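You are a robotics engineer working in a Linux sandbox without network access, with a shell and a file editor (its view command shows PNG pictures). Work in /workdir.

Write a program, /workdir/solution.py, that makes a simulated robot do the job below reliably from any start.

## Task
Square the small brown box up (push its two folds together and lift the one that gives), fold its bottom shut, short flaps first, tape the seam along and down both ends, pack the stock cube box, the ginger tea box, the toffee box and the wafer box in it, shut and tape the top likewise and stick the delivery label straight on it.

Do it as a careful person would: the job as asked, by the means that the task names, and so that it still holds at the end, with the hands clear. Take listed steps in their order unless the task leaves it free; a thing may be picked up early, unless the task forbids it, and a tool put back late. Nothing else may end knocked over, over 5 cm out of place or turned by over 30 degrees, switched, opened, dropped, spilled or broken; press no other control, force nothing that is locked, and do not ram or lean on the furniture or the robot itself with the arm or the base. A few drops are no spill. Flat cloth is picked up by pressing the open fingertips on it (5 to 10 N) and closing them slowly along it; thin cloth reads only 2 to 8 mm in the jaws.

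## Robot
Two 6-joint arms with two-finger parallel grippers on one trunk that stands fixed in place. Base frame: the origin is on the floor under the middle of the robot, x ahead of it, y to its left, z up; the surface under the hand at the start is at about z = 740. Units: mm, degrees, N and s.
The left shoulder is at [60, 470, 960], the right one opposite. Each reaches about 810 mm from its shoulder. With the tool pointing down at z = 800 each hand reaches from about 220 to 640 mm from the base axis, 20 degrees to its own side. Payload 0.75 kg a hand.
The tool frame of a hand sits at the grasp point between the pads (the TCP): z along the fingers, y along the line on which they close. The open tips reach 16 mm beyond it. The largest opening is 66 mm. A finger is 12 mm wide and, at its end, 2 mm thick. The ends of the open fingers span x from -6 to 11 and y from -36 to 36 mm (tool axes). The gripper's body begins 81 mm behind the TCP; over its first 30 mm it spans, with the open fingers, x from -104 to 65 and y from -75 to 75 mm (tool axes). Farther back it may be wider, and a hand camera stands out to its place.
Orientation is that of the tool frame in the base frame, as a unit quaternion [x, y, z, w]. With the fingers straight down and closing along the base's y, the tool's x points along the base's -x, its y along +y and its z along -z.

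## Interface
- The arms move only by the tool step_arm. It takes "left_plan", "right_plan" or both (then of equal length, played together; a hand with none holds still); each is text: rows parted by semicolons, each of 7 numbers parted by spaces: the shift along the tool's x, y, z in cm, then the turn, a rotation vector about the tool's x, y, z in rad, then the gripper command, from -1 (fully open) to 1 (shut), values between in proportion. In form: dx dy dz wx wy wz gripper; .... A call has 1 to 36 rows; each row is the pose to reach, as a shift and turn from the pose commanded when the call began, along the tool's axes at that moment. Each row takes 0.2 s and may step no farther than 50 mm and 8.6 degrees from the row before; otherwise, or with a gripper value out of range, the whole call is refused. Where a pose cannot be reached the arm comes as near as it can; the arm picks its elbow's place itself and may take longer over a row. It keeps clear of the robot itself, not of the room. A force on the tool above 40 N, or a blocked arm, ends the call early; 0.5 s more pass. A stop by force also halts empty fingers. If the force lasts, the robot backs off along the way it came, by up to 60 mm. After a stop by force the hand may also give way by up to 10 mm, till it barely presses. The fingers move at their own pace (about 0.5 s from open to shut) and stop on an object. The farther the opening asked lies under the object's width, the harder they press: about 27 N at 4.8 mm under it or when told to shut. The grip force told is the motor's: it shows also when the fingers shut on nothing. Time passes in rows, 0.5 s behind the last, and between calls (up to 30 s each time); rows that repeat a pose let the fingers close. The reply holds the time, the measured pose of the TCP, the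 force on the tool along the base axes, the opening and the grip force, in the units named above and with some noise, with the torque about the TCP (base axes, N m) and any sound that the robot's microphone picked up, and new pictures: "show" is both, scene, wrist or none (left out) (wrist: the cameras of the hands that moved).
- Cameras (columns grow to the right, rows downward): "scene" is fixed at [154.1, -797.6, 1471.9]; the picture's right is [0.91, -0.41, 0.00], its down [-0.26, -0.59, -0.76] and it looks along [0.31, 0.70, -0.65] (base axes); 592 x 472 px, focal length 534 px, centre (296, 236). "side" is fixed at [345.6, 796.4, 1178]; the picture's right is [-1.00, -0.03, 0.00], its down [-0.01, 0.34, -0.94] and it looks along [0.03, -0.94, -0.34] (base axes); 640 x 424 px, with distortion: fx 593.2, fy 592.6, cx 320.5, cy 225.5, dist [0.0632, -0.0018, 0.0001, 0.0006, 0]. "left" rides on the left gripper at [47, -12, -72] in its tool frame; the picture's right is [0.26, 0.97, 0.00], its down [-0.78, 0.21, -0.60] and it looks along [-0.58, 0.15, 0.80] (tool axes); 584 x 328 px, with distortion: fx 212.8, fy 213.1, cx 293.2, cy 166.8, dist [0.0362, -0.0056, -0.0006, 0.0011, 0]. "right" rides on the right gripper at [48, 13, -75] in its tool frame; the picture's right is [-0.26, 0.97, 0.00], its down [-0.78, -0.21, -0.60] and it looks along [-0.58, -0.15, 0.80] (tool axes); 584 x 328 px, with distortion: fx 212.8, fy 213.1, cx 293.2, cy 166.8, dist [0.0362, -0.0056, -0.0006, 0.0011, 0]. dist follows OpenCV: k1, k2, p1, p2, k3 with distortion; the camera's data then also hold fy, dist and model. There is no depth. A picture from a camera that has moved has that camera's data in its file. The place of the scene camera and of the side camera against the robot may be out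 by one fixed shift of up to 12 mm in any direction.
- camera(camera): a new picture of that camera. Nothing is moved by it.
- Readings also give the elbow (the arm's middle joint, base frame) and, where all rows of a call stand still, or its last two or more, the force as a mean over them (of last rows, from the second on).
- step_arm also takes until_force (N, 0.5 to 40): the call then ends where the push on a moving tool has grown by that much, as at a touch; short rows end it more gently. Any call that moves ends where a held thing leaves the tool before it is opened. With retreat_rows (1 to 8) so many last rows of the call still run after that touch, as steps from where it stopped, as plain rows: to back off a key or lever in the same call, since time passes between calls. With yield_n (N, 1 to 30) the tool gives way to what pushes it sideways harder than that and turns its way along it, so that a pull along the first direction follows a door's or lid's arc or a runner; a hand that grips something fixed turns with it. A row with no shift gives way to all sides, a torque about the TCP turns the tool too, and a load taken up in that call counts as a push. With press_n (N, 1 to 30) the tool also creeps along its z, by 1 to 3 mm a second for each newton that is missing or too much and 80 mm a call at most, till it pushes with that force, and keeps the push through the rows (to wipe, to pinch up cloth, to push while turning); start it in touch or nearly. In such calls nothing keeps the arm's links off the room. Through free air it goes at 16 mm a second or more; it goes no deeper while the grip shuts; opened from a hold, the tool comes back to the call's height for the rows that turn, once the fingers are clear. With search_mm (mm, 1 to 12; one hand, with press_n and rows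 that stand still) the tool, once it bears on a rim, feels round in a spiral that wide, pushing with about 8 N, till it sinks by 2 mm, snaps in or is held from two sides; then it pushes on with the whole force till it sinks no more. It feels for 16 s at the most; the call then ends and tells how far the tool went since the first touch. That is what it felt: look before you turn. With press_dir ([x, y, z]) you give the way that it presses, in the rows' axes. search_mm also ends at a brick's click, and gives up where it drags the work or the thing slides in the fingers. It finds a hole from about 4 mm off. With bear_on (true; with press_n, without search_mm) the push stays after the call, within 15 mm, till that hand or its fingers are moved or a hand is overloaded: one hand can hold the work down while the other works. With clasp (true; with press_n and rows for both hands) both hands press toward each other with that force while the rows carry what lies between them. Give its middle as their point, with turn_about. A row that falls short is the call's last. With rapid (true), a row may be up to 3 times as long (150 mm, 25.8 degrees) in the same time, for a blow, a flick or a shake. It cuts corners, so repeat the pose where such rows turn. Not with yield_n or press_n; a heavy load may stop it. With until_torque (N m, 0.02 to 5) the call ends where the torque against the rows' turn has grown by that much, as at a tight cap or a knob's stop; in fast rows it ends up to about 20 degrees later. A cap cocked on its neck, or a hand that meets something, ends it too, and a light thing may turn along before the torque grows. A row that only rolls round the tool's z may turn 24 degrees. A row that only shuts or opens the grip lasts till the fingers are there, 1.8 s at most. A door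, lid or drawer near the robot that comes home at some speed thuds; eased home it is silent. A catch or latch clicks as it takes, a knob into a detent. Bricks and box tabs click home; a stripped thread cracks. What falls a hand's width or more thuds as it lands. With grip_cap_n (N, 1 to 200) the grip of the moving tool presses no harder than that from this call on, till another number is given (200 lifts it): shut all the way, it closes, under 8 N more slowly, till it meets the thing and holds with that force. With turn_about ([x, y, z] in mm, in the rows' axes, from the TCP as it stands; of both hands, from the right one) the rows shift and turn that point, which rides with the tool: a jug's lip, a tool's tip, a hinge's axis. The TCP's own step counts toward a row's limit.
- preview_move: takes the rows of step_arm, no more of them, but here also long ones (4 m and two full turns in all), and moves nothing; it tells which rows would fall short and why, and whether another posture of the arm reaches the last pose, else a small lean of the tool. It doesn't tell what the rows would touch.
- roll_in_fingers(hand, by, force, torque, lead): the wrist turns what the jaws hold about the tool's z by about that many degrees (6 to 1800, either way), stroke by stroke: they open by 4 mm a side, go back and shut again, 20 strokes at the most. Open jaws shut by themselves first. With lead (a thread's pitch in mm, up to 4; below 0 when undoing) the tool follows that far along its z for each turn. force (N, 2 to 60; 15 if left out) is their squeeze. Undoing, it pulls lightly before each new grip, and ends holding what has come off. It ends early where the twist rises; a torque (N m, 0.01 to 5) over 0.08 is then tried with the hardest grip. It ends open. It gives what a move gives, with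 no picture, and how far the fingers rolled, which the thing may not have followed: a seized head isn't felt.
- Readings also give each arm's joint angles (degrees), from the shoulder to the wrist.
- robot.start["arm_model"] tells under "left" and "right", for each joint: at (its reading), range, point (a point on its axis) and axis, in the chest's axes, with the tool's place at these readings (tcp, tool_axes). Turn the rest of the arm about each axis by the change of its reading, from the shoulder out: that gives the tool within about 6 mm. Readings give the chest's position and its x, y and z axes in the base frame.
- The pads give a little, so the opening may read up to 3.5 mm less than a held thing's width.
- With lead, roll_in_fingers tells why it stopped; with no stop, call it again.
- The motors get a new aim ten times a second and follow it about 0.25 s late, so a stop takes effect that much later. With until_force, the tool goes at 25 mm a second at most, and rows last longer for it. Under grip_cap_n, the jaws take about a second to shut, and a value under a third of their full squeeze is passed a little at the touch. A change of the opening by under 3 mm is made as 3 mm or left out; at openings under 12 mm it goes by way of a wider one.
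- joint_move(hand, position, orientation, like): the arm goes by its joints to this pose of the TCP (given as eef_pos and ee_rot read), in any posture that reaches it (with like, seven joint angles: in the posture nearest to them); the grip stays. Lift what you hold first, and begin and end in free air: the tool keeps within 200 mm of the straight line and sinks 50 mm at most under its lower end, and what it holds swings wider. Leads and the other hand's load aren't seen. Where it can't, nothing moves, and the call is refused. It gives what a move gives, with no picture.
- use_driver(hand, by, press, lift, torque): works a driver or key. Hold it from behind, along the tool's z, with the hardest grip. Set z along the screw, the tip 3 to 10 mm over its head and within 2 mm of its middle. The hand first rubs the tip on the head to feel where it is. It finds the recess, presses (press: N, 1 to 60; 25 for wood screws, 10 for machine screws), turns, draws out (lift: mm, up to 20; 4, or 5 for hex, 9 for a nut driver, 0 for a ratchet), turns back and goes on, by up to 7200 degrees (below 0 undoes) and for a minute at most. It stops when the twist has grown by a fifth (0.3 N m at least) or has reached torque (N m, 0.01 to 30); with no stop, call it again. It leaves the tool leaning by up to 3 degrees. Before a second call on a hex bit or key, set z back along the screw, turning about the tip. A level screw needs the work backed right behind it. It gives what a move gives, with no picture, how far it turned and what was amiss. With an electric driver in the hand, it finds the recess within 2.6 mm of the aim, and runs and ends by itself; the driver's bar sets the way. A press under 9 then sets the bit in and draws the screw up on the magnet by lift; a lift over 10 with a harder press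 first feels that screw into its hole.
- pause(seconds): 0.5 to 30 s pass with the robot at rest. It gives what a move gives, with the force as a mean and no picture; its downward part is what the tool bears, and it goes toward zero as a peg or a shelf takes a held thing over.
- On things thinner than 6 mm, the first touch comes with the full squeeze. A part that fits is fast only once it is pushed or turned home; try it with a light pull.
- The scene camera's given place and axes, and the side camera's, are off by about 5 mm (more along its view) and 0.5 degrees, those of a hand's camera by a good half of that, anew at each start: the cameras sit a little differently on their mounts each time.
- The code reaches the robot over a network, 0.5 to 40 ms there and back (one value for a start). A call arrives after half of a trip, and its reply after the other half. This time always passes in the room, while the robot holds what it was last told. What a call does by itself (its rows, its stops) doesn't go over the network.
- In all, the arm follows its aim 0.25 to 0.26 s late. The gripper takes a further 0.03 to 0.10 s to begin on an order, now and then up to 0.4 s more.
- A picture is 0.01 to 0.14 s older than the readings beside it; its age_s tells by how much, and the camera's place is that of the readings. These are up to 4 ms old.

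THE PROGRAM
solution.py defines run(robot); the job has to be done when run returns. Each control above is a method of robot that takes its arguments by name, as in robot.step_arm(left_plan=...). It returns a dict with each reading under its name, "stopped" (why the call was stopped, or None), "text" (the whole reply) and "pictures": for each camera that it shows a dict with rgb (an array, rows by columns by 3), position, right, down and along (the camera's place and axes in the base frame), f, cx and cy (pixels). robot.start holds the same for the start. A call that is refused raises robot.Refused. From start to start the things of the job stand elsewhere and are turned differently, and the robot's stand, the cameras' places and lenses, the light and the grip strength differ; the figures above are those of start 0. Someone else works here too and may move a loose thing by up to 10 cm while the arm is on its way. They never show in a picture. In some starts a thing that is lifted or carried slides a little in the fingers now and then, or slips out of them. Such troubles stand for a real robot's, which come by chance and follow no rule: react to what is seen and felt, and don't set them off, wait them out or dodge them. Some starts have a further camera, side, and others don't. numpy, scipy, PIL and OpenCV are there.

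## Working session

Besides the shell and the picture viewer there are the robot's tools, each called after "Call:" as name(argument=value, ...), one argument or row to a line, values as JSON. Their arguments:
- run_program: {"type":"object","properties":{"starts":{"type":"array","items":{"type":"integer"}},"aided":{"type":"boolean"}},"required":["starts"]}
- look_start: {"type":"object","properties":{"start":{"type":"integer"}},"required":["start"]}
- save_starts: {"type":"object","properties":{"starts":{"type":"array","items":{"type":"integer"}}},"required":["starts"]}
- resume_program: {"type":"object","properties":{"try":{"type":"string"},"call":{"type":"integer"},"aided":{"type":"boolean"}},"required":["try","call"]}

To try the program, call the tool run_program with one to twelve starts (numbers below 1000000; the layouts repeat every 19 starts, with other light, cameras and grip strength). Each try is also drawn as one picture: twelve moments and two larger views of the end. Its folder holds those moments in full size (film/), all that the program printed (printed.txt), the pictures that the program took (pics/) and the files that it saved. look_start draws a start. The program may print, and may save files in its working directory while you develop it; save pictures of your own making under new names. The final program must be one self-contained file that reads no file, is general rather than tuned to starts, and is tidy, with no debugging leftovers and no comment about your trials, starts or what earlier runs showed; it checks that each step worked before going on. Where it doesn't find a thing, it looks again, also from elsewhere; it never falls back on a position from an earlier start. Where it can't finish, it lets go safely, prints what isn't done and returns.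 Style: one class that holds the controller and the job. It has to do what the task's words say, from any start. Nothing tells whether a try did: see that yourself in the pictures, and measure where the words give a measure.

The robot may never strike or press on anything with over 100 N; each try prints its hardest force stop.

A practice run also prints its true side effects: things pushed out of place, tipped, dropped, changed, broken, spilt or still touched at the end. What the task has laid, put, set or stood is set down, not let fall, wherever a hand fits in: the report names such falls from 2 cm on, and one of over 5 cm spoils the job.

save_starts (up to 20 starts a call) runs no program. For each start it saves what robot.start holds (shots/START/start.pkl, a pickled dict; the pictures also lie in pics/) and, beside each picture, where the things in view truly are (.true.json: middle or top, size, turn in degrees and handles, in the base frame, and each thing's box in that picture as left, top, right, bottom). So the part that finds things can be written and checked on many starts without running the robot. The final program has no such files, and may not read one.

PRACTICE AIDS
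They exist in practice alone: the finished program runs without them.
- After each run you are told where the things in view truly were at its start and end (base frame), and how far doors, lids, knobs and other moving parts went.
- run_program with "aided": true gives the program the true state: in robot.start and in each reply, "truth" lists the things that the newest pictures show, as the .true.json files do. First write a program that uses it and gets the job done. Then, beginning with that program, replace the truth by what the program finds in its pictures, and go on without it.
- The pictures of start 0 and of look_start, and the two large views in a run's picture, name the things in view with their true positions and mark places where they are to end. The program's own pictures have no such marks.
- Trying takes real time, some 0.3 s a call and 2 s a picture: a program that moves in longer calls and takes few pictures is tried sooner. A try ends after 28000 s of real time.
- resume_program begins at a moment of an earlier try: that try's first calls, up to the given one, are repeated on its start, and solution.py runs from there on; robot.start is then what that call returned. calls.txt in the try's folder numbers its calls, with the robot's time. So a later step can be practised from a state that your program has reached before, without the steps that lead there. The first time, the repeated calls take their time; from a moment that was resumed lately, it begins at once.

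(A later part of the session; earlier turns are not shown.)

```bash
cd /workdir && wc src/*.py
```

```text
  205  1138  7481 src/a_geom.py
   43   294  1850 src/b_box.py
   97   644  5202 src/b_see.py
   90   642  4545 src/b_things.py
  184  1697  9939 src/b_ways.py
  299  1931 15486 src/c_ctrl.py
  114   878  7445 src/d_look.py
  128   923  7906 src/e_find.py
  107   604  5621 src/f_carry.py
  456  2599 24082 src/g_job.py
    4     3    43 src/z_run.py
 1727 11353 89600 total
```

```bash
cd /workdir && cat src/a_geom.py src/b_box.py src/b_ways.py
```

```text
"""Squares a flat carton, tapes its bottom, packs four small boxes, tapes its top and labels it.

Lengths are in mm, angles in degrees (joint angles in radians), poses are 4 x 4 matrices.
"""
import itertools
import math
import re
from functools import partial

import cv2
import numpy as np
from scipy.ndimage import map_coordinates
from scipy.spatial.transform import Rotation

EX, EY, UP = np.eye(3)
TABLE = 740.0


# ------------------------------------------------------------------ geometry

def unit(v):
    return np.asarray(v, float) / np.linalg.norm(v, axis=-1, keepdims=True)


def sin(deg):
    return np.sin(np.radians(deg))


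def cos(deg):
    return np.cos(np.radians(deg))


def heading(v):
    return math.degrees(math.atan2(v[1], v[0]))


def wrap(deg, period=360):
    return (deg + period / 2) % period - period / 2


def rot(axis, deg):
    return cv2.Rodrigues(unit(axis) * math.radians(deg))[0]


def rotvec(R):
    return Rotation.from_matrix(R).as_rotvec()


def pose(p=(0, 0, 0), R=np.eye(3)):
    T = np.eye(4)
    T[:3, :3], T[:3, 3] = R, p
    return T


def inv(T):
    return pose(-T[:3, :3].T @ T[:3, 3], T[:3, :3].T)


def apply(T, points):
    return np.asarray(points, float) @ T[:3, :3].T + T[:3, 3]


def axes(z, x=None, y=None):
    """The rotation with this z axis whose x (or y) axis lies nearest to the one given."""
    z = unit(z)
    y = unit(np.cross(z, np.cross(y, z) if x is None else x))
    return np.column_stack([np.cross(y, z), y, z])


def shifted(T, d):
    return pose(T[:3, 3] + d, T[:3, :3])


def back(T, mm):
    return shifted(T, -mm * T[:3, 2])


def about(point, axis, deg):
    return pose(point, rot(axis, deg)) @ pose(-np.asarray(point, float))


def between(A, B, share):
    turn = cv2.Rodrigues(share * rotvec(A[:3, :3].T @ B[:3, :3]))[0]
    return pose(A[:3, 3] + share * (B[:3, 3] - A[:3, 3]), A[:3, :3] @ turn)


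def apart(A, B):
    """Distance and angle between two poses."""
    c = (np.sum(A[:3, :3] * B[:3, :3]) - 1) / 2
    return np.linalg.norm(A[:3, 3] - B[:3, 3]), math.degrees(math.acos(max(-1, min(1, c))))


def lean(toward, deg):
    """Straight down, then leant so as to point toward a level direction."""
    return unit(toward) * sin(deg) - UP * cos(deg)


def tip(point, R, y=0):
    """The tool pose that has the end of its fingers, or of the one that stands at y, at this point."""
    return pose(point, R) @ pose([-2.5, -y, -16])


def lying(x, z=TABLE):
    """The pose for x, y and a heading."""
    return pose([x[0], x[1], z], rot(UP, x[2]))


def block(T, low, high):
    """A solid block, as its middle pose and half sizes."""
    return T @ pose(np.add(low, high) / 2), np.abs(np.subtract(high, low)) / 2


def corners(solid):
    return apply(solid[0], np.array(list(itertools.product((-1, 1), repeat=3))) * solid[1])


def block_distance(points, solid):
    d = np.abs(apply(inv(solid[0]), points)) - solid[1]
    return np.linalg.norm(np.maximum(d, 0), axis=-1) + np.minimum(d.max(-1), 0)


def gap(solid, others):
    """The least distance from a block to some others."""
    grid = np.array(list(itertools.product(np.linspace(-1, 1, 9), np.linspace(-1, 1, 7), (-1, 0, 1))))
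    return min((block_distance(apply(solid[0], grid * solid[1]), other).min() for other in others), default=999)


# ------------------------------------------------------------------ the arms

SIDE = {'left': 1, 'right': -1}
OTHER = {'left': 'right', 'right': 'left'}
JOINT_LOW = np.radians([-172, -100, 6, -172, -102, -172])
JOINT_HIGH = np.radians([172, 67, 172, 172, 122, 172])
JOINT_AXIS = (2, 1, 1, 0, 1, 0)
JOINT_SIGN = {h: np.array([-s, 1, 1, -s, 1, -s]) for h, s in SIDE.items()}
SHOULDER = {h: np.array([60, 470 * s, 960.0]) for h, s in SIDE.items()}
LINKS = np.array([[0, 0, 0], [59.55, 0, 300], [200, 0, 0], [100, 0, 0], [199.74, 0, 0], [0, 0, 0]])
FLANGE = np.array([[0, 0, 1.0], [0, 1, 0], [-1, 0, 0]])
DOWN = axes(-UP, y=EY)
OPEN = 66.0
FINGER = np.array([(1 + x * half, y, z) for half, thick, z in ((5, 2, 16), (17, 26, -38), (20, 46, -66))
                   for x in (1, -1) for y in (0, thick)], float)
MOUNT = {'left': pose([46.8, -13.8, -75.4], axes([-.577, .154, .802], x=[.259, .966, 0])),
         'right': pose([49.6, 12.9, -75.4], axes([-.577, -.154, .802], x=[-.259, .966, 0]))}


def chain(hand, q):
    """For joint angles (..., 6): a point on and the direction of each axis, and the tool's rotation."""
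    q = np.asarray(q) * JOINT_SIGN[hand] - [0, 0, math.pi / 2, 0, 0, 0]
    R = np.broadcast_to(np.eye(3), q.shape[:-1] + (3, 3)).copy()
    p = np.broadcast_to(SHOULDER[hand], q.shape[:-1] + (3,))
    points, directions = [], []
    for j, axis in enumerate(JOINT_AXIS):
        points.append(p)
        directions.append(R[..., axis] * JOINT_SIGN[hand][j])
        a, b, c, s = (axis + 1) % 3, (axis + 2) % 3, np.cos(q[..., j, None]), np.sin(q[..., j, None])
        R[..., a], R[..., b] = c * R[..., a] + s * R[..., b], c * R[..., b] - s * R[..., a]
        p = p + R @ LINKS[j]
    return np.stack(points, -2), np.stack(directions, -2), R @ FLANGE


def forward(hand, q):
    points, _, R = chain(hand, q)
    return pose(points[5], R)


def inverse(hand, T):
    """Both elbow-up postures that put the tool at T, joint ends disregarded."""
    R = T[:3, :3] @ FLANGE.T
    wrist = T[:3, 3] - LINKS[4, 0] * R[:, 0] - SHOULDER[hand]
    upper, fore, span = np.linalg.norm(LINKS[1]), 300.0, np.linalg.norm(wrist)
    if not 20 < span < upper + fore - 1e-6:
        return []
    crank = math.atan2(LINKS[1, 0], LINKS[1, 2])
    q0 = math.atan2(wrist[1], wrist[0])
    q1 = math.acos(wrist[2] / span) - crank - math.acos((upper ** 2 + span ** 2 - fore ** 2) / (2 * upper * span))
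    q2 = math.pi + crank - math.acos((upper ** 2 + fore ** 2 - span ** 2) / (2 * upper * fore))
    M = (rot(UP, math.degrees(q0)) @ rot(EY, math.degrees(q1 + q2) - 90)).T @ R
    return [JOINT_SIGN[hand] * [q0, q1, q2, math.atan2(s * M[1, 0], -s * M[2, 0]),
                                s * math.acos(max(-1, min(1, M[0, 0]))), math.atan2(s * M[0, 1], s * M[0, 2])]
            for s in (1, -1)]


def lag(hand, q, way, load):
    """How far the soft joints rest from their aim: sag under weight, and friction against their last way."""
    points, directions, R = chain(hand, q)
    torque = np.zeros(6)
    for joints, at, weight in ((2, points[2], 10), (3, points[4], 5), (6, points[5] + R @ [-17, 0, -100], 8.4),
                               (6, points[5] + R @ load[:3], load[3])):
        torque[:joints] -= weight * np.sum(directions * np.cross(at - points, UP), 1)[:joints] / 1000
    sag = torque * [0, .15, .09, .45, .3, 0] + [0, .3, 0, 0, 0, 0]
    rub = np.array([.15, .52 + .055 * torque[1], .38, .13, .17, .13])
    return np.radians(sag - way * rub)


def hand_balls(hand, opening):
    """Balls (x, y, z, radius in the tool frame) that cover the fingers, the gripper and its cameras."""
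    finger = [(0, 2, 12, 4), (0, 4, 0, 8), (-7, 7, -15, 9), (7, 7, -15, 9), (-13, 11, -33, 12), (13, 11, -33, 12),
              (-12, 14, -55, 15), (12, 14, -55, 15), (0, 16, -72, 20)]
    balls = [(x, s * (opening / 2 + y), z, r) for x, y, z, r in finger for s in (1, -1)]
    balls += [(x, y, -92, 19) for x in (-12, 12) for y in (-58, -30, 0, 30, 58)]
    balls += [(53, -13 * SIDE[hand], -72, 14), (50, -13 * SIDE[hand], -90, 14), (-85, 0, -120, 30),
              (-45, 0, -115, 22), (0, 0, -125, 33), (0, 0, -160, 30), (0, 0, -200, 35)]
    return np.array(balls, float)


# ------------------------------------------------------------------ the box

FAR, LEFT, NEAR, RIGHT = range(4)
OVER = pose(R=rot(EY, 180))
BOX_HEIGHT = {'inverted': 866.3, 'upright': 792.5}
TOP = 53.5
BENCH, FILLING = np.array([365., -135, -22]), np.array([370., -235, 0])
CREEP = np.array([0, -10, -5])      # how the light, empty box shifts while its short flaps pull it square


def hinge(side, angle=0.0, skew=0.0):
    """An upper flap in the frame of the standing box: x inward, y along its crease, z along the flap."""
    x, y, z = rot(UP, 90 * side) @ ([76.75, 0, 51] if side % 2 else [111.75, 0, 47])
    turn = 180 + 90 * side - (0 if side % 2 else skew)
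    return pose([x + y * sin(skew), y * cos(skew), z], rot(UP, turn) @ rot(EY, angle))


def box_pose(stance, x):
    """The frame of the squared box: in its middle, x along the seam, z through the end that is worked on."""
    if stance == 'tube':
        return lying(x, TABLE + 1.75 + 76.75 * cos(x[3])) @ pose(R=axes(-EX, y=-UP))
    return lying(x, BOX_HEIGHT[stance])


def box_solids(stance, x):
    """Walls and flaps of the squared box. x: its place and heading, its skew, and how far its flaps are folded."""
    B, solids = box_pose(stance, x), []
    for side in range(4):
        half = 110 if side % 2 else 74
        wall = B @ hinge(side, 0, x[3])
        below = (51 if side % 2 else 47) * 2 + (3 if stance == 'upright' else 76)
        solids.append(block(wall, [-1.75, -half - 1, -below], [1.75, half + 1, 0]))
        solids.append(block(wall @ pose(R=rot(EY, x[4 + side])), [-1.75, -half, 0], [1.75, half, 76]))
    return solids


def with_flaps(x, angles):
    return np.r_[x[:4], [angles.get(flap, x[4 + flap]) for flap in range(4)]]


def footprint(x, margin=0):
    return block(lying(x), [-114 - margin, -79 - margin, 0], [114 + margin, 79 + margin, 60])

# ------------------------------------------------------------------ how the hands do each thing

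def descent(T):
    return [shifted(T, 110 * UP), shifted(T, 42 * UP), T]


def goods_grip(half, pitch, roll, side):
    """A grip across one of the goods, in its frame. If it is rolled, the lower fingertip nudges it first."""
    R = rot(EX, roll) @ axes(lean(side * EX, pitch), x=side * EX)
    return tip([-side * np.clip(pitch, -9, 9), 8 * sin(roll), max(half[2] - 18, 33 * abs(sin(roll)) + 2 - half[2])], R)


def goods_picking(solid, *grip):
    T = solid[0] @ goods_grip(solid[1], *grip)
    above = shifted(back(T, 80), 30 * UP)
    return [above, back(T, 42), T, shifted(T, 25 * UP), above]


def gun_grip(slant):
    return tip([slant / 2 - 42.5, -18, -18], axes(lean(EX, slant), y=-EY))


def gun_picking(x, slant, aside):
    """The gun is gripped, then raised while its roller rests: lifted level, it would tip between the jaws."""
    G, grip = lying(x, GUN_HEIGHT), gun_grip(slant)
    way = [G @ pose([-a * cos(aside), 0, 0]) @ about([148, -57, -29], rot(UP, -aside) @ EY, a) @ grip for a in (12, 25, 38, 50)]
    return descent(G @ grip) + way + [shifted(way[-1], 45 * UP)]


def dragging(start, end, turn):
    """The open right hand presses on the flat carton and draws it over the table."""
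    return [lying(x) @ tip([15, 0, z], rot(UP, turn) @ DOWN) for x, z in ((start, 55), (start, 3), (end, 3), (end, 55))]


def squaring_stop(x, y, slant, side):
    """The shut left hand at the flat carton's left fold: above, down on the table, following the rising wall, off."""
    F = lying(x) @ pose([-185, 0, 0])
    steps = [(-14, 55, slant), (-12, -2, slant), (-5, 8, slant), (26, 14, 36), (45, 27, 43), (14, 32, 43), (-75, 125, 43)]
    return [F @ tip([u, y, z], axes(lean(EX, a), x=side * EY)) for u, z, a in steps]


def squaring_lift(x, y, side):
    """The open right hand: one pad pushes the right fold and lifts it, then both tips bend the tube past square."""
    def arc(angle, pivot, radius, height=0.0):
        return pivot + radius * cos(angle), height + (radius - height) * sin(angle)
    steps = [(383, 70), (383, 3), (356, 3.5), *[arc(a, 207, 150, 3.5) for a in (6, 12, 20, 30)],
             arc(45, 211, 150, 3.5), arc(60, 211, 150, 3.5), arc(75, 242, 148), arc(90, 268, 146), arc(90, 270, 142),
             arc(105, 272, 139), arc(120, 274, 140), arc(135, 276, 142),
             *[arc(a, 275, 152) for a in (125, 113, 101, 90)], (300, 160), (320, 215)]
    F = lying(x) @ pose([-191, 0, 0])
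    return [F @ tip([u, y, z], axes(lean(-EX, 6), y=side * EX), 33 * side) for u, z in steps]


def squared(x):
    """The tube that squaring makes of a flat carton."""
    return np.r_[apply(lying(x), [4, 0, 0])[:2], x[2] + 90, 13, np.zeros(4)]


def standing_up(x, B, along, slant, side):
    """A pinch on the upper one of the tube's bottom flaps, and the way that stands the tube at B by it."""
    L, flap = box_pose('tube', x), hinge(RIGHT, 0, x[3]) @ pose([0, along, 30])
    lifting, hanging = (flap @ pose(R=rot(EY, a)) @ tip([0, 0, 0], axes(lean(-EY, slant), y=side * EX)) for a in (-18, 0))
    way = [(L, 880, 0), (between(L, B, .4), 935, .5), (B, 925, 1), (B, B[2, 3], 1)]
    way = [pose([*T[:2, 3], z], T[:3, :3]) @ between(lifting, hanging, share) for T, z, share in way]
    return [back(L @ lifting, 65), L @ lifting, *way, back(way[-1], 80)]


def folding(B, crease, along, short, side, slant):
    """The shut hand folds a flap by bearing on its edge with the fingers' flank; a short one far past level."""
    steps = [(a, 36, sink, 77) for a, sink in ((-3, -40), (-3, -4), (3, 8), (15, 8), (30, 6), (45, 5), (60, 4))]
    steps += [(76, 18, 3, 76)] + ([(92, 5, 2, 72), (112, 5, 2, 68), (130, 5, 2, 66)] if short else [(91, -15, 8, 74)])
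    poses = []
    for angle, tilt, sink, radius in steps:
        point = rot(EY, angle) @ [0, along, radius] - rot(EY, max(angle, tilt + 23)) @ [4.5, 0, 22] - sink * UP
        poses.append(B @ crease @ tip(point, rot(EY, tilt) @ axes(lean(EY, slant), y=side * EX)))
    return poses


def folding_left(B, crease, along, turn):
    """The open left hand, nearly level, folds the left flap by its edge and draws back."""
    steps = [(-4, 4, -35), (-4, 4, -4), (0, 5, 8), (15, 11, 9), (30, 16, 7), (45, 19, 6), (60, 23, 5), (76, 27, 4),
             (92, 31, 4), (76, 27, 4), (60, 23, 5), (50, 20, -20), (25, 30, -55)]
    return [B @ crease @ pose(rot(EY, a) @ [0, along, 76] - sink * UP, rot(UP, turn) @ axes(lean(EX, 90 - pitch), x=UP))
            @ pose([13.5, 0, 6]) for a, pitch, sink in steps]


def holding_short(B):
    """The open right hand holds both short flaps down: a tip on the far one, a flank on the near one."""
    return [B @ tip([x, -36, z], axes(lean(EX, 25), x=EY), 33) for x, z in ((52, 170), (52, 80), (48, 43))]


def holding_long(B, crease, side, turn):
    """The open left hand closes the left flap and ends with a fingertip on each long flap."""
    R = rot(UP, turn) @ axes(lean(-EY, 48), y=side * EX)
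    return [B @ tip(apply(crease, rot(EY, a) @ [-3, 5, 56]) + z * UP, R, 33 * side)
            for a, z in ((36, 45), (36, 2), (60, -2), (75, -5), (90, -22))]


def holding_aside(start, B, turn):
    """The left hand leaves the seam to the gun and holds the box beside it."""
    R = rot(UP, turn) @ axes(lean(-EY, 55), y=np.sign(start[:3, 1] @ B[:3, 0]) * EX)
    return [start, shifted(start, 50 * UP)] + [B @ tip([40 - turn, 56 + turn / 8, TOP + z], R) for z in (25, -22)]


def taping(B, x, z, slope, askew=0, heel=0):
    """The gun's pose with its roller at x, z on the seam and its length sloping by so many degrees."""
    R = rot(EX, -heel) @ axes(-EY, x=EX * cos(slope) - UP * sin(slope)) @ rot(EY, askew)
    return B @ pose([x, 1, z] - R @ ROLLER, R)


def taping_steps(stance, grip):
    """The roller's steps: to the far end, up it, over the edge, along the seam, round, down the near end, cutting, off.

    The jaws bear little twist, so on each end the gun points at the wall as nearly as table and stand allow.
    """
    askew = max(0, math.degrees(math.asin(grip[0, 2])) - 12)
    first, last = ((16, 0, 0), (16, 0, 0)) if stance == 'inverted' else ((14, 0, 4), (18, 0, 10))
    return [[(142, 70, 142), (134, 16, 142)], [(130, 16, 142), (110, 16, 142), (110, 56, 142)],
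            [(112, 86, 136), (105, 76, 112), (101, 58, 102), (54, 58, 102)], [(-90, 58, 102)],
            [(-108, 61, 98), (-127, 65, 84, askew / 2), *[(-127, 65, a, askew) for a in (70, 56, 42)], (-127, 65, 28), (-128, 62, *first)],
            [(-129, 58, *first), (-109, 58, *first), (-109, 22, *last)], [(-113, 14, 44, askew / 2), (-114, 5, 56, askew)],
            [(-141, 7, 56, askew), (-150, 50, 56, askew)]]


def clasping(hand, B, E, z, along, pitch):
    """An open hand lies against a long wall, its large camera up, and goes with the box from B to E."""
    steps = [(B, 35, 25), (B, 10, 0), (B, -2, 0), (pose(E[:3, 3], between(B, E, .3)[:3, :3]), -2, 0), (E, -2, 0), (E, 14, 0),
             (E, 34, 60)]
    return [F @ tip([along, SIDE[hand] * (78.5 + away), z + up], axes(lean(-SIDE[hand] * EY, 90 - pitch), x=-UP))
            for F, away, up in steps]


def turning_over(hand, B, E, turn, roll):
    """One hand's part in turning the box over from B to E: the right holds with spread fingers, the shut left is a pivot."""
    def at(F, angle, away):
        point, inward = [0, SIDE[hand] * (78.5 + away), -22], -SIDE[hand] * EY
        R = axes(lean(inward, 90 - 9 * cos(angle)), x=rot(EY, -turn * roll) @ UP) if hand == 'right' else \
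            rot(EY, -turn * angle) @ axes(lean(inward, 82), x=rot(EY, turn * (angle - roll)) @ -UP)
        return F @ pose(R=rot(EY, turn * angle)) @ tip(point, R)
    high = [pose([*between(B, E, .5)[:2, 3], 942], between(B, E, .6 + k / 30)[:3, :3]) for k in range(13)]
    return [at(B, 0, away) for away in (28, 8, -6.5)] + [at(F, 15 * k, -6.5) for k, F in enumerate(high)] \
        + [at(shifted(E, z * UP), 180, away) for z, away in ((20, -6.5), (0, -6.5), (0, 12), (45, 34))]


def spreading(hand, B):
    """An open hand hooks over a long flap and bends it outward."""
    inward = -SIDE[hand] * EY
    return [B @ tip(apply(hinge(2 - SIDE[hand], a), [0, 0, 77]) + 14 * lean(inward, 68) + 6 * lean(inward, 158) + z * UP,
                    axes(lean(inward, 50), x=-UP))
            for a, z in ((0, 40), (0, 4), (-3, -6), (-20, -6), (-40, -4), (-58, -3), (-35, 5), (-20, 50))]


def raising(hand, B, start):
    """An open hand pushes a long flap that leans outward by start nearly upright: farther, it would bar the short ones."""
    return [B @ tip(apply(hinge(2 - SIDE[hand], a), [-away, 0, 55]), axes(lean(-SIDE[hand] * EY, 70), x=-UP))
            for a, away in ((start - 5, 30), (start, 4), (-8, 4), (9, 4), (-12, 35))]


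def packing(B, half, column, row, tilt):
    """The pose of one of the goods as it touches the box's floor, tipped on its inner edge."""
    edge = pose([52.5 * column, row * (68 - 2 * half[1]), -45], rot(EX, row * tilt))
    return B @ edge @ pose([0, row * half[1], half[2]])


def label_grip(turn, side):
    """The pinch on the label's free end, in the label's frame."""
    return tip([-43, 0, 0], rot(UP, turn) @ axes(lean(EX, 72), y=side * UP))


def peeling(L, grip):
    return [L @ shifted(grip, d) for d in ([-45, 0, 2], [0, 0, 0], [-15, 0, 12], [-50, 0, 30], [-110, 0, 70], [-110, 0, 120])]


def laying(L, grip):
    """The drooping label is drawn backward onto its place; then the open fingers rise and leave it."""
    def at(x, z, pitch):
        return L @ pose([x, 0, z]) @ about([-43, 0, 0], EY, pitch) @ grip
    return [at(16, 95, 12), at(10, 45, 16), at(0, 9, 24), at(0, 13, 24), back(at(0, 13, 24), 22),
            shifted(back(at(0, 13, 24), 100), 100 * EY)]


def dabbing(L, spots, side):
    return [L @ tip([x, 0, z], axes(lean(-EX, 15), y=side * EY)) for x in spots for z in (28, -6, 28)][:-1]
```

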